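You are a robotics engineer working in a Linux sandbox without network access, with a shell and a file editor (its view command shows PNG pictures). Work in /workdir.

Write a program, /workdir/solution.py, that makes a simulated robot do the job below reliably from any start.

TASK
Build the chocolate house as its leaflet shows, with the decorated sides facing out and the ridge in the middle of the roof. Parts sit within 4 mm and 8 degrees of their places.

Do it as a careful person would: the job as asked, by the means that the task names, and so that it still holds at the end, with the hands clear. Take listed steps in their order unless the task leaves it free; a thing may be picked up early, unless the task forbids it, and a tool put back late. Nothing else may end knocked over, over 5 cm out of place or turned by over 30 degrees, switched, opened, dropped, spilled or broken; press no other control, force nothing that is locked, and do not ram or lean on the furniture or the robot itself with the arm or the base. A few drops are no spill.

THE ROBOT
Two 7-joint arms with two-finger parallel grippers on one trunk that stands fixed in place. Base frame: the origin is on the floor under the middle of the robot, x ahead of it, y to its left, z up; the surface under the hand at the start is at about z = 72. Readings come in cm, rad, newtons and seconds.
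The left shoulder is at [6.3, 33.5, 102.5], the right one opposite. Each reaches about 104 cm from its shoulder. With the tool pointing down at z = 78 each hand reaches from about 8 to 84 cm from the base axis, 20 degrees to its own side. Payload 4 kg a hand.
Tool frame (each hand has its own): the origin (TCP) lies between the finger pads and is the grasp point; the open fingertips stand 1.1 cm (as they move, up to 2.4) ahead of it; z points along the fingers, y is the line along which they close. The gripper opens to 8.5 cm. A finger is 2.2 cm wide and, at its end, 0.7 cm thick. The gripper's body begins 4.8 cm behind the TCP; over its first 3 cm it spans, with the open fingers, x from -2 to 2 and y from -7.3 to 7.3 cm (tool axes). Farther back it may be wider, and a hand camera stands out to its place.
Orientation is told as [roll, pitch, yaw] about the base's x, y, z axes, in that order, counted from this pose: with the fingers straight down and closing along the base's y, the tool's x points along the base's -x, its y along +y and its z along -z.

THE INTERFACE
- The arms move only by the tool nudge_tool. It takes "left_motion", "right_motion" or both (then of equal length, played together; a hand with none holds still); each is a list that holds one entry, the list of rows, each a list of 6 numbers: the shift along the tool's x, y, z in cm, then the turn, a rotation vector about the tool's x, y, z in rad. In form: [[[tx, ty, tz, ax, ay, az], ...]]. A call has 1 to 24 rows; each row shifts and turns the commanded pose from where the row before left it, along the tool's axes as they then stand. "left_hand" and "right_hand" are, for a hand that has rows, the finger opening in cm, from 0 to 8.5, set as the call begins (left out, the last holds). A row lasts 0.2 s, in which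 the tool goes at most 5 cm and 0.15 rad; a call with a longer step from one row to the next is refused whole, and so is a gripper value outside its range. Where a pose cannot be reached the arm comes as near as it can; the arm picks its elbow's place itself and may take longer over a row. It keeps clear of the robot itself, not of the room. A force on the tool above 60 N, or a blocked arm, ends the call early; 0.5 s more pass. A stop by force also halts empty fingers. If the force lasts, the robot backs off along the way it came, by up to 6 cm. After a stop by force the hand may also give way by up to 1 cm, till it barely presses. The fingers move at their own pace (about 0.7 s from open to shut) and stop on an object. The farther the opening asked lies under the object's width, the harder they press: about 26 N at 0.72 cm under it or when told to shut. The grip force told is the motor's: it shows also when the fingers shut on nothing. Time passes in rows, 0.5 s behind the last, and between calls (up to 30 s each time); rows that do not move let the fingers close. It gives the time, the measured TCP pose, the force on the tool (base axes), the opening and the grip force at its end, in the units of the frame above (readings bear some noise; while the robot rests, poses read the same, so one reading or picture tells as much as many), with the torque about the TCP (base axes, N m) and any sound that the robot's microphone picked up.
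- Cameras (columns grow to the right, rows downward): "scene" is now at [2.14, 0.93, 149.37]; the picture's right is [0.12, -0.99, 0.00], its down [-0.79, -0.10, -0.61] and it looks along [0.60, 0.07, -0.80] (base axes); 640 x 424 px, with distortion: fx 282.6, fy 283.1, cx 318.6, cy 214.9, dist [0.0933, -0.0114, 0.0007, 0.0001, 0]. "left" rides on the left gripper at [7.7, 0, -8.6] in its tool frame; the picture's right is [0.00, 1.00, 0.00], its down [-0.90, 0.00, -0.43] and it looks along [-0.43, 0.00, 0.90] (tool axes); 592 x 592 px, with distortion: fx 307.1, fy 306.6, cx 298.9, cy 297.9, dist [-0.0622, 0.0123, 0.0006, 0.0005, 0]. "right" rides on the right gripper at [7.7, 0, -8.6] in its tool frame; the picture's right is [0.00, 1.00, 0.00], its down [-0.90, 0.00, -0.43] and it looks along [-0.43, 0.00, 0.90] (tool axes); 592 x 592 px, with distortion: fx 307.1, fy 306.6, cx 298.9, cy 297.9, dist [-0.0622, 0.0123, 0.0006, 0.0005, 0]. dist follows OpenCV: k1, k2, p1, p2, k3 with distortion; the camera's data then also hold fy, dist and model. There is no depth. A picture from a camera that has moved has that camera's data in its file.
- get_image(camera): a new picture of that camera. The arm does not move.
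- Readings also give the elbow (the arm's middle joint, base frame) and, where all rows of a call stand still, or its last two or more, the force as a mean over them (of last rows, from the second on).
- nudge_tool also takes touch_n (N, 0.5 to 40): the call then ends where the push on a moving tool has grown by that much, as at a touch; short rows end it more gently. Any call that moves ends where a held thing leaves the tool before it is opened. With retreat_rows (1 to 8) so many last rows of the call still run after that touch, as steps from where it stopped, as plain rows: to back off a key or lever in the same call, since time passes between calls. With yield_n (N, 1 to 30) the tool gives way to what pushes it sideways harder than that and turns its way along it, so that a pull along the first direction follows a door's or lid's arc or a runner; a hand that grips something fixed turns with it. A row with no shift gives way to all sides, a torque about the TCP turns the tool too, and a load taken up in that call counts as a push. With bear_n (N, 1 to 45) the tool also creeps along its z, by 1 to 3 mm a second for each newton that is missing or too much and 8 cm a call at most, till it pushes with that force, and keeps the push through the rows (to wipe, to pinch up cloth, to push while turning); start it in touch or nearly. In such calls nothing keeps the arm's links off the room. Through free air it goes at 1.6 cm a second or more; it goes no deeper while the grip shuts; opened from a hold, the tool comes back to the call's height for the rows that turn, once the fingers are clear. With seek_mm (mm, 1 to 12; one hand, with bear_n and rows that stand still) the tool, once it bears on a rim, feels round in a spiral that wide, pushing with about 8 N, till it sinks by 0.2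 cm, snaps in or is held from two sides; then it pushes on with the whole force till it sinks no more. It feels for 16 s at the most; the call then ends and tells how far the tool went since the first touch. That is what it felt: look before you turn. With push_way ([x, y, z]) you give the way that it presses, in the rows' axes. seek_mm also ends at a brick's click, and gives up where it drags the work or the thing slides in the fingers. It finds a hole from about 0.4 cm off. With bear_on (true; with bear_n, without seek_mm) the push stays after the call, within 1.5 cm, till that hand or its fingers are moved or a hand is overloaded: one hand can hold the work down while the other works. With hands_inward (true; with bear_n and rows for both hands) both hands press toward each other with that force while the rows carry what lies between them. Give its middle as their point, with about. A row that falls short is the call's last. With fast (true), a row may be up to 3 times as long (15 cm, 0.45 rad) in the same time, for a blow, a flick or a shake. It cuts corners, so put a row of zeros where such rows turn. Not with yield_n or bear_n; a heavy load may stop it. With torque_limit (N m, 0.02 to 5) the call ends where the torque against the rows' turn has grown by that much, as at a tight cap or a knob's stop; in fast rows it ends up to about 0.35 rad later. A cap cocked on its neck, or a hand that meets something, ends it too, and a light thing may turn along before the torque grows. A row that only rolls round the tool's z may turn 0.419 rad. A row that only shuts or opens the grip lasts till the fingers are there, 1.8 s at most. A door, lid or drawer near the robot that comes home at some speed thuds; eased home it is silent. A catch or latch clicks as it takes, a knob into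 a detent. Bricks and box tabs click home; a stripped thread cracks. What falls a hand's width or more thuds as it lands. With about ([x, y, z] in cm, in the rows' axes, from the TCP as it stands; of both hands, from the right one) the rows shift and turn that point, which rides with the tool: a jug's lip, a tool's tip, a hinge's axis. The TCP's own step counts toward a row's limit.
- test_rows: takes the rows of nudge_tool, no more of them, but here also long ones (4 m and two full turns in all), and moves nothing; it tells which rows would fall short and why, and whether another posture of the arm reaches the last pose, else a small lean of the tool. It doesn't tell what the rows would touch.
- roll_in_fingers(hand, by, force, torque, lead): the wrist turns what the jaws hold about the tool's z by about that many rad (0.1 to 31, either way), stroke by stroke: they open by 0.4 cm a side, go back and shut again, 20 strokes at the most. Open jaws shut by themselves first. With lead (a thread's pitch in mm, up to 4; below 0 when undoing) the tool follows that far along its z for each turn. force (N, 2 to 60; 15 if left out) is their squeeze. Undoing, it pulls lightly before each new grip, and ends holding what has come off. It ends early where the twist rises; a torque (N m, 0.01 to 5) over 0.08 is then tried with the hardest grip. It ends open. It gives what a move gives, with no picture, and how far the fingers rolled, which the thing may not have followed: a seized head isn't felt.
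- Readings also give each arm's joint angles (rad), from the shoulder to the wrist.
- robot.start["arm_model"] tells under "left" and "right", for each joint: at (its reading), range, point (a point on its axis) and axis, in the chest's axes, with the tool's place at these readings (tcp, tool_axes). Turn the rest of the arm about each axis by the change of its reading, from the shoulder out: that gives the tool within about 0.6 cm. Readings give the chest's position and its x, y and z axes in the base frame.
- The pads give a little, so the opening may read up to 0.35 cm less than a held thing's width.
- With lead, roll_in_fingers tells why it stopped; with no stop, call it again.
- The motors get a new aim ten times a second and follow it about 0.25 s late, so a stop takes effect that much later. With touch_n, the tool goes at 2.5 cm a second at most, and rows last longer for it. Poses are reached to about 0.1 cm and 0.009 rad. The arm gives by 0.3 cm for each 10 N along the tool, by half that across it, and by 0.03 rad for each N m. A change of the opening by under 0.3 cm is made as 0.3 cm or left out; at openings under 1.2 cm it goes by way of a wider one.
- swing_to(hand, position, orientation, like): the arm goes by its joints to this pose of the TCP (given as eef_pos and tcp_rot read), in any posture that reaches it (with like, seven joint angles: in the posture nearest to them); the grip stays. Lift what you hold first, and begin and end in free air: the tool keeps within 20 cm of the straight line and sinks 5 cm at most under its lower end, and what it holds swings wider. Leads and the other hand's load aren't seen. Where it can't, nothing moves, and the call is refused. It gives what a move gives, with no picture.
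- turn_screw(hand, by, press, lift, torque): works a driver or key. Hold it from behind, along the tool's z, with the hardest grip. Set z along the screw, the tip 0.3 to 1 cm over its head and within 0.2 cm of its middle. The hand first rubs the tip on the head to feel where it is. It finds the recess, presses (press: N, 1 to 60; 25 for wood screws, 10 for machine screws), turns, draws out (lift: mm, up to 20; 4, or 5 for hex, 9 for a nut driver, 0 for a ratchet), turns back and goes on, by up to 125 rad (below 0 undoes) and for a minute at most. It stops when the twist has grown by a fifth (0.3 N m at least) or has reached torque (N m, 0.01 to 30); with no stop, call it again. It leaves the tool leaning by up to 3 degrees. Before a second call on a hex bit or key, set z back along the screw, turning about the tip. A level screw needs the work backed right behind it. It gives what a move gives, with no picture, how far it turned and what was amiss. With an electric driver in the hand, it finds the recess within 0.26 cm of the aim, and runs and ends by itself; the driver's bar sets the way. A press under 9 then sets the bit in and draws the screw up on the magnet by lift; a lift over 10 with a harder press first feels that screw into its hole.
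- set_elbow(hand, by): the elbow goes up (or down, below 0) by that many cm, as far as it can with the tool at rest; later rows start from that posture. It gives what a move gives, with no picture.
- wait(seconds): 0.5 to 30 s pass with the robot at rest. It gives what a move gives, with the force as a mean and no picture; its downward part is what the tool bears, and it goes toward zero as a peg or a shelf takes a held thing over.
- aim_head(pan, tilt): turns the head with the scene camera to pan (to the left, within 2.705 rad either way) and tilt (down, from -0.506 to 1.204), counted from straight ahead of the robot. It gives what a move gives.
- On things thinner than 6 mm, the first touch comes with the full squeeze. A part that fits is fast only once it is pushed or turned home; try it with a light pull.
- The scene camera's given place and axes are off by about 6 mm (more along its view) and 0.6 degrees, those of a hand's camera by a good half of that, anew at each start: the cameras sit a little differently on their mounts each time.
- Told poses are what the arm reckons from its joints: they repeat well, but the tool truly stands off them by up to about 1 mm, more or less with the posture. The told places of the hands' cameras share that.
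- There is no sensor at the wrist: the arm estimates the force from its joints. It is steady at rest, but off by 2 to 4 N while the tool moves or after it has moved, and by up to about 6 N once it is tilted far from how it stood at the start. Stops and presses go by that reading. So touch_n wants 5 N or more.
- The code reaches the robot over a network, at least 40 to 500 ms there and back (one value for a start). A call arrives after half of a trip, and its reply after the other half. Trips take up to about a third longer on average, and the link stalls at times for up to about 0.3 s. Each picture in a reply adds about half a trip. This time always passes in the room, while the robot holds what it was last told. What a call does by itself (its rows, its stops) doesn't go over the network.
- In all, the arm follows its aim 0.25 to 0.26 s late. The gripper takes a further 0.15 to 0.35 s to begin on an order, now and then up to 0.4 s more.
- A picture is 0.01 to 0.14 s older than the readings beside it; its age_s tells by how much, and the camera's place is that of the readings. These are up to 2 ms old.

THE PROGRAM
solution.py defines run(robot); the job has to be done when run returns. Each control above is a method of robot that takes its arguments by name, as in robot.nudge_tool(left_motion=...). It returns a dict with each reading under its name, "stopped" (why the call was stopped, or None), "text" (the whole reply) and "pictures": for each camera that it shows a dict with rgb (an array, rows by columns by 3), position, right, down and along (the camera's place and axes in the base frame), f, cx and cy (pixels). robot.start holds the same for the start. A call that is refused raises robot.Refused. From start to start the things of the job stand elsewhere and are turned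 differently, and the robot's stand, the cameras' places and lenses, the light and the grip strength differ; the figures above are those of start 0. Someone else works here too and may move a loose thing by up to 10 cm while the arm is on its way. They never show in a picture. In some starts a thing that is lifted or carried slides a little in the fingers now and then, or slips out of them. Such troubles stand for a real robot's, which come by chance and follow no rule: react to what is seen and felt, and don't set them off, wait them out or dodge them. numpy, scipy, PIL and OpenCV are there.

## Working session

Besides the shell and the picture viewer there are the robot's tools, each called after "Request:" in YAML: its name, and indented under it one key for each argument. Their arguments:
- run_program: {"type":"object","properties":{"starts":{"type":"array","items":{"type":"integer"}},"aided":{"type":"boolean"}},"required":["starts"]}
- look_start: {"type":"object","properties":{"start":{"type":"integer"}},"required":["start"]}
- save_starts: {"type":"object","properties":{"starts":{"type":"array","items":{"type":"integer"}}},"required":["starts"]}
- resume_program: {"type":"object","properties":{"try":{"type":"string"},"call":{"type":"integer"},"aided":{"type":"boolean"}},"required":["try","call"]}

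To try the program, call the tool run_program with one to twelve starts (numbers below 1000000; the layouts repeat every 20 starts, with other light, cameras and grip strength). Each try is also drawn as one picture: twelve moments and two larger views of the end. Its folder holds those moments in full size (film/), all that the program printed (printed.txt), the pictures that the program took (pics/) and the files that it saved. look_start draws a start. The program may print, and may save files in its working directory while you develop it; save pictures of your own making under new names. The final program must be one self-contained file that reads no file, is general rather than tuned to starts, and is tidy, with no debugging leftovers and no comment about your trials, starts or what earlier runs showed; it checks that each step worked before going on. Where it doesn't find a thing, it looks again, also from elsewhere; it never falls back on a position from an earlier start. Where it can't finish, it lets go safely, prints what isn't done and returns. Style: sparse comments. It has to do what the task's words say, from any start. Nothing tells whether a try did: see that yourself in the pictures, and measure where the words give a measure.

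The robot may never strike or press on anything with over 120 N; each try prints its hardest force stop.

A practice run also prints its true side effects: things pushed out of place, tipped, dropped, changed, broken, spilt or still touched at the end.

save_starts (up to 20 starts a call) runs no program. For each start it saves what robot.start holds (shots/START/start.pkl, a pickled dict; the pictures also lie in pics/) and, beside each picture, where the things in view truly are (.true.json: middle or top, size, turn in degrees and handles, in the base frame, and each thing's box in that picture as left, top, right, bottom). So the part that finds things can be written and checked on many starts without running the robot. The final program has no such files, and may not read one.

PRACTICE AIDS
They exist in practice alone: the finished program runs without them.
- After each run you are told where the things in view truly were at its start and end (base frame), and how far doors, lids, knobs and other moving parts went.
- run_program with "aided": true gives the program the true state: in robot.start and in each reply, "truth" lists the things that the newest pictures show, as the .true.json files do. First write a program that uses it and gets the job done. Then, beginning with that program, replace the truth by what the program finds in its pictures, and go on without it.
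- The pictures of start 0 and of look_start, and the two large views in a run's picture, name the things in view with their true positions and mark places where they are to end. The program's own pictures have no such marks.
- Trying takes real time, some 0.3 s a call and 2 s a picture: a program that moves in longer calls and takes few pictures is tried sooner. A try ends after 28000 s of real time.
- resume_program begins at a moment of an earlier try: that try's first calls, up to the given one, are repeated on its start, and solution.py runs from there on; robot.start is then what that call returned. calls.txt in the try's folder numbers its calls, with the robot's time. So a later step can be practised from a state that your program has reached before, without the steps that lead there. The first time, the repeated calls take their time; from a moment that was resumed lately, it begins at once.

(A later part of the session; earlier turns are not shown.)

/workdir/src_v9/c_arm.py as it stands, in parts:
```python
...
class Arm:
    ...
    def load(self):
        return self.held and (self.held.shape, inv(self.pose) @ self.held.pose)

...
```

```bash
cd /workdir && sed -n 380,710p src/e_build.py
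```

```text
                part.lost |= not giver
                raise

        if giver:
            self.travel(giver, *plan.meeting)
        elif (part.middle - arm.other.pose[:3, 3])[1] * arm.outward < 12:
            self.park(arm.other)
        part.tried += [tool()[:3, 2]] * part.loose
        opening = min(8.5, round(grip.opening + 0.25 * abs(plan.lean), 1))
        self.approach(arm, tool() @ grip.away, plan.pick_q, opening, 0 if giver else 8)
        if plan.seat and not giver:
            self.post_watcher(plan)
        aside = self.leaning(part, grip, look(0.6))
        if aside:
            arm.set_fingers(min(8.5, round(opening + 2.2 * aside, 1)))
        arm.move(between(arm.pose, tool() @ grip.away, 2)[0], step=2.0)
        close_in([tool() @ grip.away] + [tool()] * (not part.loose and not giver))
        if part.loose or giver:
            look(0.35)
            close_in([tool() @ grip.away, tool()])
        elif not aside:
            look(0.25)
        if not near(arm.pose, tool(), 1.0, 5):
            raise Trouble(f"the {part.name} has moved")
        if not near(arm.pose, tool(), 0.2, 1.2):
            arm.move(tool(), step=0.5)
        arm.set_fingers(0.0)
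        if abs(arm.width - grip.width) > 0.35:
            self.release(arm, grip)
            part.lost = not giver
            raise Trouble(f"the fingers missed the {part.name}")
        up = Z if part.loose else part.pose[:3, 2] - np.radians(plan.lean) * part.pose[:3, 1]
        part.local = part.local @ turn("x", plan.lean)
        if giver:
            giver.let_go()
        self.clasp(arm, part, grip)
        if giver:
            self.release(giver, giver.grip)
        else:
            arm.move(shift(*1.5 * up) @ arm.pose, step=0.6)

    def leaning(self, part, grip, pictures):
        """How far a part in a holder leans toward a finger, if that matters. Closing fingers set it upright."""
        seen = self.seen_at(part, pictures) if part.root.name in STOCK else None
        aside = 0.0 if seen is None else abs((inv(part.pose @ grip.pose) @ seen @ grip.pose)[1, 3])
        return float(aside) if aside > 0.3 else 0.0

    def clasp(self, arm, part, grip):
        """The part rides with the hand from now on, squared by the pads."""
        pads = Thing("pads", shift(z=fingertip(grip.width) - 1.2), arm.hand)
        ideal = inv(grip.pose)
        off = untwist(inv(pads.pose) @ part.pose @ inv(ideal) @ pads.local) * (1, 0, 1, 0, 1, 0)
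        part.parent, part.local = pads, twist(off) @ inv(pads.local) @ ideal
        arm.held, arm.grip, part.tried, part.pushed = part, grip, [], np.zeros(3)

    def release(self, arm, grip):
        if arm.held:
            arm.let_go()
        arm.set_fingers(grip.opening)
        arm.move(arm.pose @ grip.away, step=0.6)

    def post_watcher(self, plan):
        """Brings the other hand's camera to where it will see the part over its seat."""
        arm = plan.arm
        end = plan.seat.hover @ (inv(arm.load[1]) if arm.held else plan.grip.pose)
        poses, joints = sweep(arm, arm.pose, arm.joints, raised(end, 6), plan.put_q)
        keep_off = [ghost for T, q in [(end, plan.put_q), *zip(poses[::-5], joints[::-5])]
                    for ghost in ghosts(arm.bodies(T, q, plan.grip.opening))]
        plan.watched = self.watch(arm.other, Thing(plan.part.name, plan.seat.hover),
                                  lambda direction: 0.1 + min(0.7, abs(direction @ end[:3, 1])), (25, 36, 47), keep_off, 14)
        if not plan.watched:
            self.park(arm.other)

    def put(self, plan):
        arm, part, seat = plan.arm, plan.part, plan.seat

        def tool(pose):
            return pose @ inv(part.pose) @ arm.pose

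        def look(reach):
            pictures = [arm.picture(), arm.other.picture() if plan.watched else self.overview()]
            self.measure(pictures, seat.board, reach)
            return pictures

        def check_grip(reach):
            if self.check_hold(arm, look(reach)) and Plan(arm, part, [seat], self.room()).cost == np.inf:
                raise Trouble(f"the {part.name} has slid in the fingers")

        def home():
            sunk = apply(part.pose, part.shape.centre)[2] - apply(seat.pose, part.shape.centre)[2] < 0.35
            return sunk and (part.name == "tree" or near(part.pose, seat.pose, 0.6, 4.5))

        def lower(offset):
            arm.move(tool(raised(seat.pose, 0.0 if seat.slotted else 0.08) @ offset), step=0.2, touch_n=6)
            return home()

        def insert(offset):
            """A part that meets the slot's rim can give way in the fingers unfelt; that must still show once it is lifted."""
            above, hold = arm.pose, part.parent.local
            if not lower(offset):
                return False
            self.check_hold(arm, look(0.25))
            if home():
                return True
            arm.move(above, step=0.5)
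            part.parent.local = hold
            return not self.check_hold(arm, look(0.25)) and lower(offset)

        def offer(offset):
            for _ in range(3):
                check_grip(0.25)
                close = near(part.pose, seat.hover @ offset, 0.3, 1.5)
                arm.move(tool(seat.hover @ offset), step=0.5)
                if close:
                    break
            above, inside = arm.pose, False
            try:
                inside = insert(offset)
            finally:
                if not inside:
                    arm.move(above, step=0.5)
            return inside

        post = arm.other.pose
        if plan.watched:
            self.measure([arm.other.picture()], seat.board, 0.3)
        self.approach(arm, tool(seat.entry), plan.put_q, height=2.5)
        if not plan.watched or not near(arm.other.pose, post, 1, 4):
            self.post_watcher(plan)
        check_grip(0.6)
        self.creep(arm, [tool(seat.entry), tool(seat.hover)])
        if not any(offer(spot(*offset)) for offset in (self.SPINS if part.name == "tree" else self.OFFERS)):
            if part.name == "tree":
                part.local = part.local @ turn("z", 18)
            raise Trouble(f"the {part.name} does not go in")
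        self.release(arm, arm.grip)
        self.lodge(part, seat)
        self.check_seated([part], look(0.25))

    def seen_at(self, part, pictures):
        """Where the pictures show the part; None if not near where it should be. Nothing holds the ridge lengthwise."""
        local = part.local
        if part.name == "ridge":
            fit(pictures, [part], self.room(), {part: spread((0.06, 0.25, 0.06), 1)}, [part])
        agrees = refit(pictures, part, part, self.room(), spread(0.06, 1), [spread(0.25, 3), spread(0.5, 8)])
        pose, part.local = part.pose, local
        return pose if agrees > 0.35 else None

    def check_seated(self, parts, pictures):
        """Counts a part as lost if it seems out of place in the pictures, and then in new ones that are aimed at it."""
        for part in [part for part in parts if not sits(part, self.seen_at(part, pictures), part.pose)]:
            pose = self.seen_at(part, self.close_look(part) or pictures)
            if not sits(part, pose, part.pose):
                self.built = {place: t for place, t in self.built.items() if t is not part}
                part.set_down(part.pose if pose is None else pose)
                part.lost = True
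        for part in parts:
            if part.lost:
                raise Trouble(f"the {part.name} does not sit right")

    def close_look(self, thing):
        self.clear_view()
        pictures = self.look_at(thing, [])
        pictures += self.look_at(thing, pictures)
        if pictures:
            self.measure(pictures, thing.root, 0.6)
        return pictures

    def make_room(self, part):
        """Pushes a fallen part, or what is in the way, aside; the part has to be looked for anew then."""
        push = best_push(self.arms, part, self.room(), self.outset)
        try:
            if push:
                self.shove(push)
        finally:
            part.lost = True

    def shove(self, push):
        arm, thing = push.arm, push.thing
        self.park(arm.other)
        self.approach(arm, thing.pose @ push.path[0], push.q, 0.0, 5)
        if thing.loose:
            self.measure([arm.picture()], thing.root, 0.4)
        above, start, *_, end, _ = thing.pose @ push.path
        self.creep(arm, [above, start])
        arm.move(end, step=0.3, touch_n=10)
        self.place(thing, shift(*(arm.pose - end)[:2, 3]) @ push.result)
        thing.pushed = unit(push.step)
        for board in push.boards:
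            board.leeway -= norm(push.step)
        back = shift(*-0.5 * thing.pushed) @ arm.pose
        arm.move([back, back @ shift(z=-3)], step=0.5)
        self.review()

    def adopt(self, part):
        """A part that has been found anew may sit in its place in the house, or in a holder's slot."""
        choices = [seat for place in self.open_places() if PLACES[place][0] == part.name for seat in seats(self.base, place)]
        for seat in choices + spare_seats(part, self.room()):
            if part.loose and sits(part, part.pose, seat.board.pose @ seat.rest):
                self.lodge(part, seat)

    def lodge(self, part, seat):
        part.parent, part.local = seat.board, seat.rest
        if seat.place is not None:
            self.built[seat.place] = part

    def best_plan(self, arms, part, choices):
        return min((Plan(arm, part, choices, self.room()) for arm in arms), key=lambda plan: plan.cost)

    def plan_for(self, arms, part, choices):
        """The best plan to get the part to one of the seats, if need be by way of a holder's slot."""
        plan = self.best_plan(arms, part, choices)
        if plan.cost < 8:
            return plan
        others = [t for t in self.room() if t is not part]
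        stages = spare_seats(part, self.room())
        for seat in stages:
            seat.cost += min(Plan(arm, Thing(part.name, seat.rest, seat.board), choices, others).cost for arm in self.arms)
        return self.best_plan(arms, part, choices + [seat for seat in stages if seat.cost < np.inf])

    def retrieval(self, parts, choices):
        """The plan for one of the like parts that lies loose, or else for one that stands in its way."""
        for part in (t for t in parts if t.loose):
            plan = self.plan_for(self.arms, part, choices)
            if plan.cost >= 25:
                plan = self.best_plan(self.arms, part, [])
            if plan.cost < np.inf:
                return plan
        free = [seat for seat in choices if gap(part.shape, [seat.pose, seat.entry], part.shape, part.pose, 1) >= 1]
        twins = [self.best_plan(self.arms, t, free) for t in parts if free and not t.loose and beside(part, t)]
        return min([plan, *twins], key=lambda plan: plan.cost)

    def choose(self, places):
        """The plan for the next part of a step. A part that is held or has fallen goes first; one that is held
        out of turn goes back into a holder."""
        parts = [t for t in self.room() if t.name == PLACES[places[0]][0] and t not in self.built.values()]
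        choices = [seat for place in places for seat in seats(self.base, place)]
        for arm in self.arms:
            if arm.held:
                choices = [seat for place in places for seat in seats(self.base, place, (0, -3.5, 3.5))]
                if arm.held not in parts:
                    choices = spare_seats(arm.held, self.room())
                plan = self.plan_for([arm], arm.held, choices)
                return plan if plan.cost < 25 else self.plan_for([arm.other], arm.held, choices)
        if any(part.loose for part in parts):
            return self.retrieval(parts, choices)
        plans = {(i, k): self.best_plan(self.arms, part, seats(self.base, place))
                 for i, part in enumerate(parts) for k, place in enumerate(places)}

        def total(key):
            rest = plans.get((1 - key[0], 1 - key[1]))
            return plans[key].cost + (0.9 * min(rest.cost, 50) if rest else 0)

        plan = plans[min(plans, key=total)]
        return plan if plan.cost < np.inf else min((self.plan_for(self.arms, t, choices) for t in parts), key=lambda p: p.cost)

    def open_places(self):
        return [place for place in range(len(PLACES)) if place not in self.built]

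    def advance(self):
        """Does the next thing that is needed; returns whether the house is finished."""
        for thing in sorted(self.things, key=lambda t: -t.middle[2] if t.name in PINCHES else -np.inf):
            if thing.lost:
                self.find(thing)
                self.adopt(thing)
        if not all(arm.calibrated for arm in self.arms):
            for arm in self.arms:
                if not arm.calibrated:
                    self.calibrate(arm)
            self.calibrate_head()
        places = self.open_places()
        if not places:
            self.inspect()
            return True
        plan = self.choose([place for place in places if PLACES[place][0] == PLACES[places[0]][0]])
        if plan.cost == np.inf:
            if plan.part.loose:
                self.make_room(plan.part)
            raise Trouble(f"there is no grip for the {plan.part.name}")
        if not plan.arm.held:
            self.take(plan)
        if plan.seat:
            self.put(plan)
        return False

    def inspect(self):
        pictures = self.close_look(self.base)
        if pictures:
            self.check_seated(list(self.built.values()), pictures)

    def build(self):
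        tries, trouble = Counter(), None
        while True:
            stage = len(self.built)
            tries[stage] += 1
            if tries[stage] > 16:
                raise Stuck(trouble or "no try brought it further")
            try:
                if trouble and tries[stage] % 3 == 0:
                    self.review()
                if trouble and tries[stage] % 5 == 0 and not any(thing.lost for thing in self.things):
                    self.inspect()
                if self.advance():
                    return
            except Trouble as cause:
                trouble = cause

    def stand_down(self):
        """Lowers what a hand still holds till it rests, lets it go, and takes the hands away."""
        for arm in self.arms:
            with suppress(Trouble):
                if arm.held:
                    height = apply(arm.held.pose, arm.held.shape.corners)[:, 2].min() - TABLE_Z
                    arm.move(raised(arm.pose, -height), step=0.4, touch_n=6)
                    self.release(arm, arm.grip)
        self.clear_view()


def run(robot):
    builder = Builder(robot)
    try:
        builder.build()
    except (Stuck, robot.Refused) as cause:
        missing = [PLACES[place][0] for place in builder.open_places()]
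        print(f"Not finished: {cause}. Not in place: {', '.join(missing) or 'none that is known'}.")
    finally:
        builder.stand_down()
```

```bash
cd /workdir && cat rp.py && cat g48.py && cat g49.py && cat ed.py && cat dv.py | head -120 && ls runs | tail -30
```

```text
# rebuild a Builder from the pictures of a clean run
from dv import *
class Replay:
    def __init__(s,name):
        d='runs/'+name;s.lay=int(name.split('start')[1])%20
        fs=[f for f in sorted(glob.glob(d+'/pics/*.png'),key=lambda p:int(os.path.basename(p).split('_')[0])) if not os.path.basename(f).startswith('000')]
        s.F=dict(zip([int(l.split()[0]) for l in open(d+'/calls.txt') if 'get_image' in l],fs))
        s.start=pickle.load(open(f'shots/{s.lay}/start.pkl','rb'));s.b=b=Builder(s);s.queue=list(s.F)
        b.clear_view=lambda:0;b.travel=b.park=lambda *a:0
        for t in b.things:
            if t.lost:b.find(t)
        for a in b.arms:b.calibrate(a)
        for a in b.arms:s.put_arm(a,a.parked)
        b.calibrate_head()
    def put_arm(s,a,T):
        a.hand.local=T;a.joints=a.solve(T)[0][0]
        for link,M in zip(a.links,a.forward(a.joints[None])[1][0,[2,4]]): link.local=M
    def aim_head(s,**k):
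        for a in s.b.arms:s.put_arm(a,a.parked)
    def get_image(s,camera):
        f=s.F[s.queue.pop(0)];assert camera in f,(camera,f)
        j=json.load(open(f[:-4]+'.json'));j['rgb']=cv2.imread(f)[:,:,::-1]
        for a in s.b.arms:
            if a.side==camera:s.put_arm(a,Picture(j).told@inv(a.camera))
        return dict(pictures={camera:j})
    def pics(s,*cs):
        out=[]
        for _ in (0,1):
            s.queue=list(cs);out=[s.b.overview() if 'scene' in s.F[c] else s.b.arms['right' in s.F[c]].picture() for c in cs]
        return out
    def built(s,n,order=None):
        b=s.b
        for k in range(len(b.built),n):
            c=[t for t in b.things if t.name==PLACES[k][0] and t not in b.built.values()];t=c[(order or {}).get(k,0)]
            t.parent,t.local,b.built[k]=b.base,PLACES[k][1],t
exec(open('dv.py').read());exec(open('rp.py').read().split('\n',2)[2])
_s=scan;L=[]
def scan(views,bodies,groups,sway):
    f=_s(views,bodies,groups,sway)
    if bodies[0][0] is SHAPES['ridge']:L.append((views,f));print([(round(float(s),1),T[:2,3].round(0).tolist()) for s,T in f])
    return f
r=Replay('036_start1347');b=r.b;ridge=b.things[-1];print(vv(ridge.pose))
views,f=L[0];p=views[0].picture
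T=spot(33.4,-14,-16,72);was=ridge.pose;ims=[]
for S in (T,was):
    ridge.set_down(S);free={ridge.root:spread((.5,.5,0),(0,0,2))};e=share(fit([p],[ridge],b.room(),free,list(free)))
    print(e,rating(views,[(ridge.shape,np.eye(4))],ridge.pose),agreement([p],ridge,b.room(),0))
    ims.append(overlay(p,b.room(),8,around(p,ridge.middle,40),1,dots=Edges(p,[ridge],b.room())))
save('v/a.png',np.vstack([np.hstack(ims),overlay(p,[],2,None,1)]))
from dv import *
out={}
for d in sorted(glob.glob('runs/*')):
    n=int(d.split('start')[1])
    fs=[f for f in sorted(glob.glob(d+'/pics/*.png'),key=lambda p:int(os.path.basename(p).split('_')[0])) if not os.path.basename(f).startswith('000')]
    if n in out or len(fs)<60:continue
    W=world(alltruth(n%20));row=[]
    for cam in('scene','left','right'):
        C=[]
        for f in [f for f in fs if cam in f][:6 if cam=='scene' else 12]:
            j=json.load(open(f[:-4]+'.json'));j['rgb']=cv2.imread(f)[:,:,::-1];p=Picture(j)
            B=next(t for t in W if t.name=='base').middle
            P=np.array([(B[0]+x,B[1]+y,72) for x in np.arange(-20,20,1.5) for y in np.arange(-35,35,1.5)]);px=p.project(P);ok=p.shows(px)
            if ok.sum()<50:continue
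            px=px[ok];m=p.meets(W,p.rays(px))[2]==TABLE;c=p.rgb[px[m,1].astype(int),px[m,0].astype(int)];c=c[c[:,0]>c[:,2]*1.3+20]
            if len(c)>30:C.append(np.median(c,0))
        C=np.array(C) if C else np.zeros((1,3));row+=[C[C[:,1].argmin()],C[C[:,1].argmax()]]
    out[n]=np.array(row).astype(int)
pickle.dump(out,open('expo.pkl','wb'));print(len(out))
for k,cam in enumerate(('scene','left','right')):
    o=sorted(out,key=lambda n:out[n][2*k+1,1])
    print(cam);[print('  ',n,*out[n][2*k:2*k+2]) for n in o[:3]+o[len(o)//2:len(o)//2+1]+o[-7:]]
def sub(p,a,b):
    s=open(p).read();assert s.count(a)==1,(p,a[:50],s.count(a));open(p,'w').write(s.replace(a,b))
def between_(p,a,b,new):
    s=open(p).read();i=s.index(a);j=s.index(b,i);open(p,'w').write(s[:i]+new+s[j:])
g='src/a_geom.py';v='src/b_vision.py';c='src/c_arm.py';d='src/d_plan.py';e='src/e_build.py';z='src/z_dev.py'
import pickle, json, time, os
for f in sorted(os.listdir('/workdir/src')):
    if f[0] in 'abcdefg' and f.endswith('.py'): exec(compile(open('/workdir/src/'+f).read(),f,'exec'))
Robot.scene=lambda s:s.room()
np.set_printoptions(precision=2,suppress=True,linewidth=180)
def loadp(p,mount=None):
    o=pickle.load(open(p,'rb')); pic=Picture(list(o['pictures'].values())[0],mount); pic.o=o; pic.cam=list(o['pictures'])[0]; return pic
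def save(n,im): cv2.imwrite(n,np.ascontiguousarray(np.clip(im,0,255).astype(np.uint8)[:,:,::-1]))
def tile(ims,n):
    h=max(i.shape[0] for i in ims);w=max(i.shape[1] for i in ims)
    ims=[np.pad(i,((0,h-i.shape[0]),(0,w-i.shape[1]),(0,0))) for i in ims];ims+=[ims[0]*0]*(-len(ims)%n)
    return np.vstack([np.hstack(ims[i:i+n]) for i in range(0,len(ims),n)])
def overlay(pic,scene,z=2,crop=None,g=.6,dots=None):
    H,W=pic.rgb.shape[:2];x0,y0,x1,y1=crop or (0,0,W,H)
    U,V=np.meshgrid(x0+(np.arange(int((x1-x0)*z))+.5)/z-.5,y0+(np.arange(int((y1-y0)*z))+.5)/z-.5);px=np.stack([U,V],-1)
    im=(np.clip(pic.sample(px),0,255)/255)**g*255
    if scene:
        idx,d,m,up=trace([(t.shape,t.pose) for t in scene],pic.pose[:3,3],pic.rays(px))
        L=(idx*100+m).reshape(U.shape);e=np.zeros(U.shape,bool);e[:-1]|=L[1:]!=L[:-1];e[:,:-1]|=L[:,1:]!=L[:,:-1]
        im[e]=im[e]*.3+np.array([0,255,255])*.7
    im=np.ascontiguousarray(im)
    if dots is not None:
        off,st=dots.measure(2)
        for p,o,s in zip(dots.pixels,off,st):
            cv2.circle(im,(int((p[0]-x0+.5)*z),int((p[1]-y0+.5)*z)),1,(0,255,0) if abs(o)<1 and s>3 else (255,0,0),-1)
    return im
def around(pic,P,r):
    c=pic.project(np.array(P,float));return (int(c[0]-r),int(c[1]-r),int(c[0]+r),int(c[1]+r))
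def world(truth):
    S=[]
    for t in truth:
        n=t['name'].replace('chocolate ','').replace('house ','')
        if n in('base','wall holder','roof holder','ridge','leaflet'):
            h=Thing(n,spot(*t['centre'][:2],t['yaw'],72-SHAPES[n].low[2]));S.append(h)
            S+=[Thing(k,spot(x,y),h) for k,x,y in STOCK.get(n,[])]
    return S
def alltruth(i):
    th={}
    for c in ['scene','left','right']:
        for t in json.load(open(f'/workdir/shots/{i}/pics/000_{c}.true.json'))['things']: th[(t['name'],tuple(t['centre']))]=t
    return list(th.values())
def handthing(st,h,w=None):
    g=Thing('hand',frame(Rot.from_euler('xyz',st[h+'_tcp_rot']).as_matrix()@DOWN,st[h+'_eef_pos']));g.shape=gripper(round(min(8.5,st[h+'_width']),1));return g

import glob,ast
class Run:
    def __init__(s,name):
        s.dir=name if name[0]=='/' else sorted(glob.glob(f'/workdir/runs/{name}*'))[0];s.snaps={};s.truth={}
        f=open(s.dir+'/snaps.pkl','rb')
        while True:
            try:n,tag,d=pickle.load(f)
            except Exception:break
            s.snaps[n]=(tag,d)
            if tag=='truth':
                d=dict(d['@dict']);s.truth[d['idx']]=ast.literal_eval(d['truth'])
        s.files=[p for p in sorted(glob.glob(s.dir+'/pics/*.png'),key=lambda p:int(os.path.basename(p).split('_')[0])) if not os.path.basename(p).startswith('000')]
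    def rgb(s,i): return cv2.imread(s.files[i-1])[:,:,::-1].astype(np.float32)
    def pic(s,i):
        d=json.load(open(s.files[i-1][:-4]+'.json'));d['rgb']=s.rgb(i);p=Picture(d);p.idx=i;return p
    def get(s,n):
        memo={}
        def un(o):
            if isinstance(o,tuple) and o and isinstance(o[0],str) and o[0][0]=='@':
                return SHAPES[o[1]] if o[0]=='@shape' else gripper(o[1]) if o[0]=='@gripper' else (s.rgb(o[1]) if o[1] else np.zeros((592,592,3),np.float32))
            if isinstance(o,dict):
                if id(o) in memo:return memo[id(o)]
                if '@set' in o:return {un(v) for v in o['@set']}
                if '@dict' in o:return {un(k):un(v) for k,v in o['@dict']}
                r=memo[id(o)]=object.__new__(globals()[o['@']])
                for k,v in o.items():
                    if k!='@':r.__dict__[k]=un(v)
                return r
            if isinstance(o,list):return [un(v) for v in o]
            return o
        k=un(s.snaps[n][1])
        for p in k.get('pictures',[]):
            if not hasattr(p,'bodies'): p.bodies=k['b'].arms[0].both() if 'b' in k else ()
        for t in k['b'].things if 'b' in k else []: t.__dict__.setdefault('tried',[])
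        return k
def vv(T):
    v=untwist(T);return "%s %s"%(v[:3],np.degrees(v[3:]).round(1))
def showfit(run,n,z=3,r=110,refit=True,full=False,g=.6):
    k=run.get(n);k.pop('call',0);st={x:x.local for x in k['free']}
    if refit:
        f=fit(**k);print(n,[(t.name,int(a),int(b)) for t,(a,b) in f.items() if b],[(x.name,vv(inv(st[x])@x.local)) for x in st])
    t=k['things'][0];ims=[]
    for p in k['pictures']:
        crop=None if full else around(p,apply(t.pose,t.shape.centre),r)
        ims.append(overlay(p,k['scene'],z,crop,g,Edges(p,k['things'],k['scene'])))
    return ims

def true_leaflet(b,name):
    L=next(t for t in b.things if t.name=='leaflet');T=[x for x in alltruth(int(name.split('start')[1])%20) if 'leaflet' in x['name']]
    L.berth=1.0
    if T: L.local=spot(*T[0]['centre'][:2],T[0]['yaw'],72)
    else: L.local=shift(-1)@L.local@turn('z',180*(L.local[0,1]<0))
033_start863
033_start884
033_start905
033_start926
033_start947
033_start968
033_start989
034_start65
034_start842
034_start968
035_start1010
035_start1031
035_start1052
035_start1073
035_start1094
035_start1115
035_start1136
035_start1157
035_start1178
035_start1199
036_start1200
036_start1221
036_start1242
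036_start1263
036_start1284
036_start1305
036_start1326
036_start1347
036_start1368
036_start1389
```

```bash
cd /workdir && cat src/a_geom.py | sed -n 1,400p
```

```text
"""Builds the chocolate house: finds the parts by fitting their models to the camera pictures,
plans a grip and a way for each, and sets it into its place. Lengths are in cm."""
from collections import Counter
from contextlib import suppress
from copy import copy
from functools import lru_cache
from itertools import islice, product

import cv2
import numpy as np
from numpy.linalg import inv, norm
from scipy.linalg import eigh
from scipy.ndimage import gaussian_filter, gaussian_filter1d
from scipy.optimize import least_squares
from scipy.spatial import ConvexHull
from scipy.spatial.transform import Rotation as Rot

TABLE_Z = 72.0
TAB, SHOULDER = 0.8, 0.13
X, Y, Z = np.eye(3)
DOWN = np.diag([-1.0, 1.0, -1.0])


class Trouble(Exception):
    """A step did not work and has to be tried anew."""


class Stuck(Exception):
    """The job cannot be finished."""


# ---------------------------------------------------------------- poses

def shift(x=0.0, y=0.0, z=0.0):
    T = np.eye(4)
    T[:3, 3] = x, y, z
    return T


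def frame(R, p=(0, 0, 0)):
    T = shift(*p)
    T[:3, :3] = R
    return T


def turn(axis, degrees):
    return frame(Rot.from_euler(axis, degrees, degrees=True).as_matrix())


def spot(x, y, yaw=0.0, z=0.0):
    return shift(x, y, z) @ turn("z", yaw)


def twist(v):
    return frame(cv2.Rodrigues(np.array(v[3:], float))[0], v[:3])


def untwist(T):
    return np.r_[T[:3, 3], Rot.from_matrix(T[:3, :3]).as_rotvec()]


def apply(T, P):
    return np.asarray(P, float) @ T[:3, :3].T + T[:3, 3]


def undone(poses):
    U = np.zeros_like(poses) + np.eye(4)
    U[..., :3, :3] = poses[..., :3, :3].swapaxes(-1, -2)
    U[..., :3, 3:] = -U[..., :3, :3] @ poses[..., :3, 3:]
    return U


def spread_over(poses, P):
    """The points as they lie at each of the poses."""
    return (P @ poses[:, :3, :3].transpose(0, 2, 1) + poses[:, None, :3, 3]).reshape(-1, 3)


def apart(A, B):
    """Distance and angle (degrees) between two poses."""
    v = untwist(inv(A) @ B)
    return norm(v[:3]), np.degrees(norm(v[3:]))


def near(A, B, distance, degrees):
    return all(np.less(apart(A, B), (distance, degrees)))


def first(items):
    return items[0]


def unit(V):
    return V / (norm(V, axis=-1, keepdims=True) + 1e-12)


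def raised(T, height):
    return shift(z=height) @ T


def between(A, B, count):
    """So many poses on the straight way from A to B, with B as the last."""
    v = untwist(inv(A) @ B)
    return np.array([A @ twist(v * k / count) for k in range(1, count + 1)])


# ---------------------------------------------------------------- models

TABLE, DARK, MILK, BASE, SLOT, GOLD, WOOD, CREAM, GREEN, PINK, WINDOW, PAPER, ROBOT, UNKNOWN = range(14)


class Shape:
    """A union of convex solids, each given as (material, corner points)."""

    def __init__(self, solids, spacing=0.4):
        planes, points, tangents = [], [], []
        for _, V in solids:
            V = np.asarray(V, float)
            hull = ConvexHull(V)
            faces = hull.equations[np.unique(hull.equations.round(4) + 0.0, axis=0, return_index=True)[1]]
            planes.append(faces)
            V = V[hull.vertices]
            on = abs(V @ faces[:, :3].T + faces[:, 3]) < 1e-4
            for i, j in zip(*np.nonzero(np.triu(on.astype(int) @ on.T >= 2, 1))):
                length = norm(V[j] - V[i])
                if length > 0.25:
                    n = max(1, round(length / spacing))
                    points.append(V[i] + ((np.arange(n) + 0.5) / n)[:, None] * (V[j] - V[i]))
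                    tangents.append(np.tile((V[j] - V[i]) / length, (n, 1)))
        self.hulls = [(faces, np.min(V, 0), np.max(V, 0)) for faces, (_, V) in zip(planes, solids)]
        self.materials = np.array([m for m, _ in solids])
        self.planes = np.vstack(planes)
        self.owner = np.repeat(np.arange(len(planes)), [len(p) for p in planes])
        self.starts = np.searchsorted(self.owner, np.arange(len(planes)))
        self.points, self.tangents = np.vstack(points), np.vstack(tangents)
        self.corners = np.vstack([V for _, V in solids])
        self.skin = np.vstack([self.corners, self.points[::2]])
        self.low, self.high = self.corners.min(0), self.corners.max(0)
        self.centre = (self.low + self.high) / 2
        self.radius = norm(self.corners - self.centre, axis=1).max()

    def cast(self, origin, rays):
        """Depth, material and normal where each ray first meets the shape."""
        along = rays @ self.planes[:, :3].T
        along[along == 0] = 1e-12
        t = -(self.planes[:, :3] @ origin + self.planes[:, 3]) / along
        entering = np.where(along < 0, t, -np.inf)
        enter = np.maximum.reduceat(entering, self.starts, axis=1)
        leave = np.minimum.reduceat(np.where(along > 0, t, np.inf), self.starts, axis=1)
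        enter[(enter > leave) | (enter < 0.5)] = np.inf
        solid = enter.argmin(1)
        face = np.where(self.owner == solid[:, None], entering, -np.inf).argmax(1)
        return enter.min(1), self.materials[solid], self.planes[face, :3]

    def distance(self, P, limit):
        """A lower bound of the least distance of the points from the shape, up to limit."""
        P = P[((P > self.low - limit) & (P < self.high + limit)).all(1)]
        for planes, low, high in self.hulls if len(P) else []:
            boxed = np.maximum(low - P, P - high).max(1)
            near = boxed < limit
            if near.any():
                limit = min(limit, np.maximum(boxed[near], (P[near] @ planes[:, :3].T + planes[:, 3]).max(1)).min())
        return limit


def box(material, xs, ys, zs):
    return material, list(product(xs, ys, zs))


def sheet(material, outline, ys=(-0.3, 0.3)):
    return material, [(x, y, z) for x, z in outline for y in ys]


def mirrored(outline):
    return outline + [(-x, z) for x, z in outline]


def lathe(material, profile, sides=16, x=0.0, y=0.0, squash=1.0):
    angles = np.arange(sides) * 2 * np.pi / sides
    return material, [(x + r * np.cos(a), y + squash * r * np.sin(a), z) for r, z in profile for a in angles]


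def slot(x, y, length, width=0.7):
    return box(SLOT, (x - length / 2, x + length / 2), (y - width / 2, y + width / 2), (-0.01, 0.003))


def tab(material, length):
    return material, [(x * (length / 2 - cut), y * (0.3 - cut), z) for x, y in product((-1, 1), repeat=2)
                      for cut, z in ((0.15, -TAB), (0, -0.66), (0, SHOULDER))]


def heart(material, tip, size):
    return sheet(material, [(x * size, tip + z * size) for x, z in mirrored([(1, 1.35), (1, 1.65), (0.6, 1.95)]) + [(0, 0)]],
                 (-0.33, -0.29))


def windows(x, half, zs):
    return [box(WINDOW, (s * x - half, s * x + half), (-0.33, -0.29), zs) for s in (-1, 1)]


# A board's origin is the middle of its top. A part's origin is the middle of the line on which it
# stands; its decorated side faces -y.
HOUSE_Y, APEX, EAVE = 2.0, 9.6, 4.95
SHAPES = {
    "base": Shape(
        [box(BASE, (-10.3, 10.3), (-8.3, 8.3), (-1.3, 0)), box(GOLD, (-11.3, 11.3), (-9.3, 9.3), (-1.6, -1.3)),
         slot(0, 6.7, 6.1), slot(0, -2.7, 6.1), slot(0, -3.85, 2.1)]
        + [s for k in (-1, 1) for s in (slot(k * 4.2, 2, 0.7, 5.5), slot(k * 8.2, -2.6, 1.3, 1.3),
                                        slot(k * 5.2, -6.9, 4.1))]
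        + [lathe(CREAM, [(0.8, 0), (0.8, 0.06)], 12, x, y, 0.67) for x, y in ((0.3, -5), (-0.3, -6.2), (0.3, -7.4))]),
    "wall holder": Shape([box(WOOD, (-6.5, 6.5), (-13, 13), (-1.6, 0)), slot(0, 10.5, 6.1), slot(0, 3.5, 6.1),
                          slot(0, -3.5, 5.5), slot(0, -10.5, 5.5)]),
    "roof holder": Shape([box(WOOD, (-7.5, 7.5), (-14, 14), (-1.6, 0)), slot(0, 11, 12.1), slot(0, 4.5, 12.1),
                          slot(4.8, -1.4, 2.1), slot(-3.2, -1.4, 4.1), slot(-3.2, -6.6, 4.1),
                          slot(5.2, -8.5, 1.3, 1.3), slot(-2.5, -12.2, 1.3, 1.3)]),
    "wall": Shape([sheet(DARK, mirrored([(4.3, SHOULDER), (4.3, 4.9)])), tab(DARK, 5.4)] + windows(2.1, 1.2, (1.42, 3.56))),
    "gable": Shape(
        [sheet(DARK, mirrored([(4.5, SHOULDER), (4.5, 5.1)]) + [(0, APEX)]), tab(DARK, 6.0), heart(PINK, 5.35, 1.08)]
        + [sheet(DARK, [(k * x, z) for x, z in outline]) for k in (-1, 1) for outline in (
            [(4.5, 3.0), (5.35, 4.25), (4.5, 5.1)], [(5.35, 4.25), (5.85, 4.75), (5.45, 5.15), (EAVE, APEX - EAVE)])]
        + windows(3.0, 0.8, (1.57, 3.73))),
    "door": Shape([sheet(PINK, mirrored([(1.4, SHOULDER)] + [(1.4 * np.cos(a), 2.87 + 1.4 * np.sin(a))
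                                                             for a in np.radians([0, 20, 40, 60, 80])])),
                   tab(PINK, 2.0), heart(CREAM, 2.55, 0.56)], 0.3),
    "roof slab": Shape([(MILK, [(k * x, y, z) for k in (-1, 1) for x, y, z in (
        (5.85, -0.3, -0.63), (5.85, -0.3, 5.95), (6, -0.15, -TAB), (6, -0.15, 6.1),
        (6, 0.15, -TAB), (6, 0.3, -0.65), (6, 0.3, 6.1))])]
                       + [(MILK, [(k * x, y, z) for x, y in ((3.87, 0.3), (4.35, 0.3), (4.0, 0.8), (3.87, 0.8))
                                  for z in (0.9, 4.4)]) for k in (-1, 1)]),
    "ridge": Shape([(CREAM, [(k * x, end * y, z) for end in (-1, 1) for x, y, z in (
        (0, 6, 1.55), (0, 6, 1.81), (0, 5.85, 2.02), (1.94, 5.85, 0.08), (1.9, 5.9, 0), (1.81, 6, 0), (1.55, 6, 0))])
                    for k in (-1, 1)]
                   + [sheet(DARK, [(0, 1.9), (k, 1.0), (k, 4.1), (0, 4.1)], (-1, 1)) for k in (-1, 1)]
                   + [box(CREAM, (-1.12, 1.12), (-1.12, 1.12), (4.1, 4.4))]),
    "tree": Shape([(DARK, [(x * r, y * r, z) for x, y in product((-1, 1), repeat=2)
                           for r, z in ((0.45, -TAB), (0.6, -0.6), (0.6, 0.8))]),
                   lathe(GREEN, [(1.8, 0.7), (1.8, 1.55), (1.25, 2.6)], 20),
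                   lathe(GREEN, [(1.45, 2.6), (1.45, 3.4), (0.8, 4.55)]),
                   lathe(GREEN, [(1.05, 4.55), (1.05, 5.12), (0.1, 6.5)])], 0.3),
    "fence": Shape([sheet(CREAM, mirrored([(3.1, SHOULDER), (3.1, 0.84)])), tab(CREAM, 4.0),
                    box(CREAM, (-2.6, 2.6), (-0.2, 0.2), (1.55, 1.9))]
                   + [sheet(CREAM, [(x + u, z) for u, z in mirrored([(0.45, 0.84), (0.45, 2.5)]) + [(0, 3.0)]])
                      for x in (-2.6, -1.3, 0, 1.3, 2.6)]),
    "leaflet": Shape([(PAPER, [(x, y, z) for x in (-21, 21) for y, z in ((-9.65, 0), (5.4, 26.5), (9.65, 0))])], 1.0),
}
STOCK = {
    "wall holder": [("wall", 0, -10.5), ("wall", 0, -3.5), ("gable", 0, 3.5), ("gable", 0, 10.5)],
    "roof holder": [("roof slab", 0, 4.5), ("roof slab", 0, 11), ("door", 4.8, -1.4), ("fence", -3.2, -1.4),
                    ("fence", -3.2, -6.6), ("tree", 5.2, -8.5), ("tree", -2.5, -12.2)],
}
TAB_LENGTH = {"wall": 5.4, "gable": 6.0, "roof slab": 12.0, "door": 2.0, "fence": 4.0}
SYMMETRY = {"tree": (0, 90, 180, 270), "fence": (0, 180), "ridge": (0, 180)}

# The steps of the leaflet, with the places of the parts on the base.
ON_ROOF = shift(0, -EAVE, APEX - EAVE) @ turn("x", -45) @ shift(0, -0.3, TAB)
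STEPS = [
    ("wall", [spot(4.2, HOUSE_Y, 90), spot(-4.2, HOUSE_Y, -90)]),
    ("gable", [spot(0, 6.7, 180), spot(0, -2.7)]),
    ("door", [spot(0, -3.85)]),
    ("roof slab", [spot(0, HOUSE_Y, yaw) @ ON_ROOF for yaw in (90, -90)]),
    ("ridge", [spot(0, HOUSE_Y, 0, APEX + 0.6 * np.sqrt(2) - 1.5)]),
    ("tree", [spot(8.2, -2.6), spot(-8.2, -2.6)]),
    ("fence", [spot(5.2, -6.9), spot(-5.2, -6.9)]),
]
PLACES = [(name, T) for name, poses in STEPS for T in poses]


def flipped(name, axis):
    """A half turn of a part that keeps its middle plane and the middle of its outline."""
    middle = shift(z=SHAPES[name].centre[2])
    return middle @ turn(axis, 180) @ inv(middle)


def propped(degrees):
    """A slab turned up from the roof by so much, with its lower edge still in the gables' hooks."""
    return shift(0, 0.3, 0.6 * np.sin(np.radians(degrees)) - TAB) @ turn("x", degrees) @ shift(0, -0.3, TAB)


def postures(shape, fallen):
    """Ways in which a thing can be on a flat top, with its middle over the origin."""
    ups = [up for up in product((-1, 0, 1), repeat=3) if 0 < np.abs(up).sum() < 3] if fallen else [Z]
    turns = [frame(Rot.align_vectors(Z, unit(np.array(up)))[0].as_matrix()) for up in ups]
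    return [shift(*-apply(T, shape.centre)[:2], -apply(T, shape.corners)[:, 2].min()) @ T for T in turns]


def fingertip(opening):
    """How far the fingertips stand ahead of the TCP."""
    return np.sqrt(5.715 ** 2 - (opening / 2 - 0.49) ** 2) - 3.2


@lru_cache(maxsize=None)
def gripper(opening):
    y, z = opening / 2, fingertip(opening)
    elbow = (6.0 + 0.08 * opening, -5.4 - 0.26 * opening)
    links = [
        (1.1, [(y, z), (y + 0.7, z), (y, z - 3.75), (y + 0.7, z - 3.75)]),
        (0.75, [(y + 0.7, z - 0.6), (y + 1.3, z - 0.7), (y + 0.7, z - 3.9), (y + 1.5, z - 3.9)]),
        (1.6, [(y + 0.1, z - 3.95), (y + 1.9, z - 3.95), (y + 3.2, z - 5.0), (y + 2.6, z - 6.0), (y + 0.1, z - 5.3)]),
        (1.95, [(y + 0.1, z - 5.0), (y + 1.5, z - 5.0), (0.6, -7.7), (2.0, -8.3)]),
        (1.9, [(y + 2.0, z - 5.6), (y + 3.2, z - 5.0), (elbow[0] + 0.6, elbow[1]), (elbow[0], elbow[1] - 1.0),
               (elbow[0] - 0.8, elbow[1])]),
        (0.6, [(3.0, -8.0), (3.0, -9.5), (elbow[0], elbow[1] - 0.8), (elbow[0] - 1.2, elbow[1] + 1.0)])]
    solids = [(ROBOT, [(x, k * v, w) for x in (-half, half) for v, w in outline]) for half, outline in links for k in (-1, 1)]
    solids += [lathe(ROBOT, [(2.2, -6.4), (3.9, -8.0), (3.9, -14.5)], 10, squash=1.1),
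               box(ROBOT, (-2.0, 2.0), (-2.6, 2.6), (-8.0, -5.2)),
               box(ROBOT, (-6.3, -3.0), (-1.6, 1.6), (-11.5, -6.3)),
               sheet(ROBOT, [(6.2, -9.3), (9.2, -7.9), (10.7, -11.0), (7.6, -12.4), (3.7, -12.6)], (-1.6, 1.6)),
               lathe(ROBOT, [(4.6, -14.5), (4.6, -35.0)], 8),
               box(ROBOT, (0, 8.0), (-5.0, 5.0), (-19.0, -14.0))]
    return Shape(solids, 0.6)


class Thing:
    """Something with a pose relative to what carries it. The robot keeps its berth from it, and pushes it
    by no more than its leeway."""

    def __init__(self, name, local, parent=None, shape=None, berth=0.0):
        self.name, self.local, self.parent = name, local, parent
        self.shape = shape or SHAPES.get(name)
        self.berth, self.leeway = berth, 3.5
        self.lost, self.tried, self.pushed = False, [], np.zeros(3)

    @property
    def pose(self):
        return self.local if self.parent is None else self.parent.pose @ self.local

    def set_down(self, pose):
        """The thing lies at the pose from now on, on a spot of the table of its own."""
        self.parent = Thing("spot", spot(*apply(pose, self.shape.centre)[:2], z=TABLE_Z))
        self.local = inv(self.parent.local) @ pose

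    @property
    def loose(self):
        return self.root.name == "spot"

    @property
    def root(self):
        return self if self.parent is None else self.parent.root

    @property
    def middle(self):
        return apply(self.pose, self.shape.centre)

    def rides_on(self, other):
        return self is other or (self.parent is not None and self.parent.rides_on(other))


def trace(bodies, origin, rays):
    """What each ray meets among the (shape, pose) bodies: index, depth, material and normal."""
    depth = np.where(rays[:, 2] < -0.02, (TABLE_Z - origin[2]) / np.minimum(rays[:, 2], -0.02), 1e4)
    material = np.where(depth < 1e4, TABLE, UNKNOWN)
    index, normal = np.full(len(rays), -1), np.tile(Z, (len(rays), 1))
    for k, (shape, T) in enumerate(bodies):
        to = apply(T, shape.centre) - origin
        near = np.nonzero(to @ to - np.maximum(rays @ to, 0) ** 2 < shape.radius ** 2)[0]
        for i in np.array_split(near, len(near) // 4000 + 1) if len(near) else []:
            t, m, n = shape.cast(apply(inv(T), origin), rays[i] @ T[:3, :3])
            hit = t < depth[i]
            i = i[hit]
            depth[i], material[i], index[i], normal[i] = t[hit], m[hit], k, n[hit] @ T[:3, :3].T
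    return index, depth, material, normal


def gap(a, poses, b, B, limit):
    """The least clearance, up to limit, between shape a at any of the poses and shape b at pose B."""
    T = inv(B) @ np.reshape(poses, (-1, 4, 4))
    centres = spread_over(T, a.centre[None])
    T = T[norm(centres - centres.clip(b.low, b.high), axis=1) < a.radius + limit]
    if not len(T):
        return limit
    return min(b.distance(spread_over(T, a.skin), limit), a.distance(spread_over(undone(T), b.skin), limit))


def clearance(bodies, obstacles, limit):
    """The least clearance, up to limit, of the (shape, poses) bodies from the table and the obstacles."""
    for shape, poses in bodies:
        limit = min(limit, spread_over(np.reshape(poses, (-1, 4, 4)), shape.corners)[:, 2].min() - TABLE_Z)
        for thing in obstacles:
            if limit > 0:
                limit = gap(shape, poses, thing.shape, thing.pose, limit + thing.berth) - thing.berth
    return limit
```

```bash
cd /workdir && time OMP_NUM_THREADS=1 python3 g48.py; python3 -c "
import pickle,numpy as np
o=pickle.load(open('expo.pkl','rb'))
for k,cam in enumerate(('scene','left','right')):
    s=sorted(o,key=lambda n:o[n][2*k+1,1])
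    print(cam);[print('  ',n,*o[n][2*k:2*k+2]) for n in s[:4]+s[len(s)//2:len(s)//2+1]+s[-7:]]
"
```

```text
[(30.2, [33.0, 43.0]), (30.1, [35.0, 43.0]), (30.1, [36.0, 43.0]), (30.0, [34.0, 43.0]), (30.0, [36.0, 43.0]), (29.2, [37.0, 42.0]), (23.1, [48.0, 42.0]), (23.1, [47.0, 42.0]), (17.6, [31.0, 46.0]), (17.2, [31.0, 46.0])]
[38.06 41.79 72.  ] [ 0.   0.  85.6]
0.9311594202898551 -4.2885961998525985 0.7770091694471087
0.6509803921568628 23.903903440037475 0.45713097704301
scene
   53 [182 132  62] [182 133  62]
   800 [168 135  60] [170 137  62]
   43 [173 137  62] [174 138  62]
   167 [177 137  52] [177 138  53]
   1200 [217 161  71] [219 163  72]
   104 [235 184  82] [238 186  84]
   1157 [246 186  90] [246 187  90]
   44 [241 190  99] [242 191 100]
   251 [243 190  95] [243 191  96]
   1136 [253 200  90] [253 201  90]
   60 [255 203 102] [255 205 104]
   1347 [255 231 108] [255 232 109]
left
   188 [152 113  40] [179 136  68]
   400 [148 116  61] [174 136  72]
   1263 [147 118  64] [172 137  76]
   80 [146 119  61] [171 139  73]
   1284 [172 133  53] [220 169  66]
   1242 [206 164  98] [249 198 112]
   44 [222 170  93] [254 200 108]
   36 [230 169  82] [255 201  98]
   604 [213 166  84] [253 201 105]
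   989 [220 162  70] [255 203 110]
   312 [221 171  94] [254 205 118]
   709 [223 175  88] [254 207 104]
right
   49 [157 119  50] [176 135  58]
   125 [148 107  37] [185 135  52]
   69 [147 116  52] [172 136  60]
   188 [142 106  35] [176 136  51]
   81 [163 116  38] [233 168  69]
   604 [202 154  64] [253 195  94]
   57 [193 150  63] [253 196  86]
   68 [131 101  30] [245 196  97]
   535 [207 159  74] [252 199  97]
   884 [189 149  72] [248 199 104]
   44 [212 165  81] [253 201 105]
   1157 [189 142  59] [254 201  95]
real	0m21.177s
user	0m20.624s
sys	0m0.514s
```

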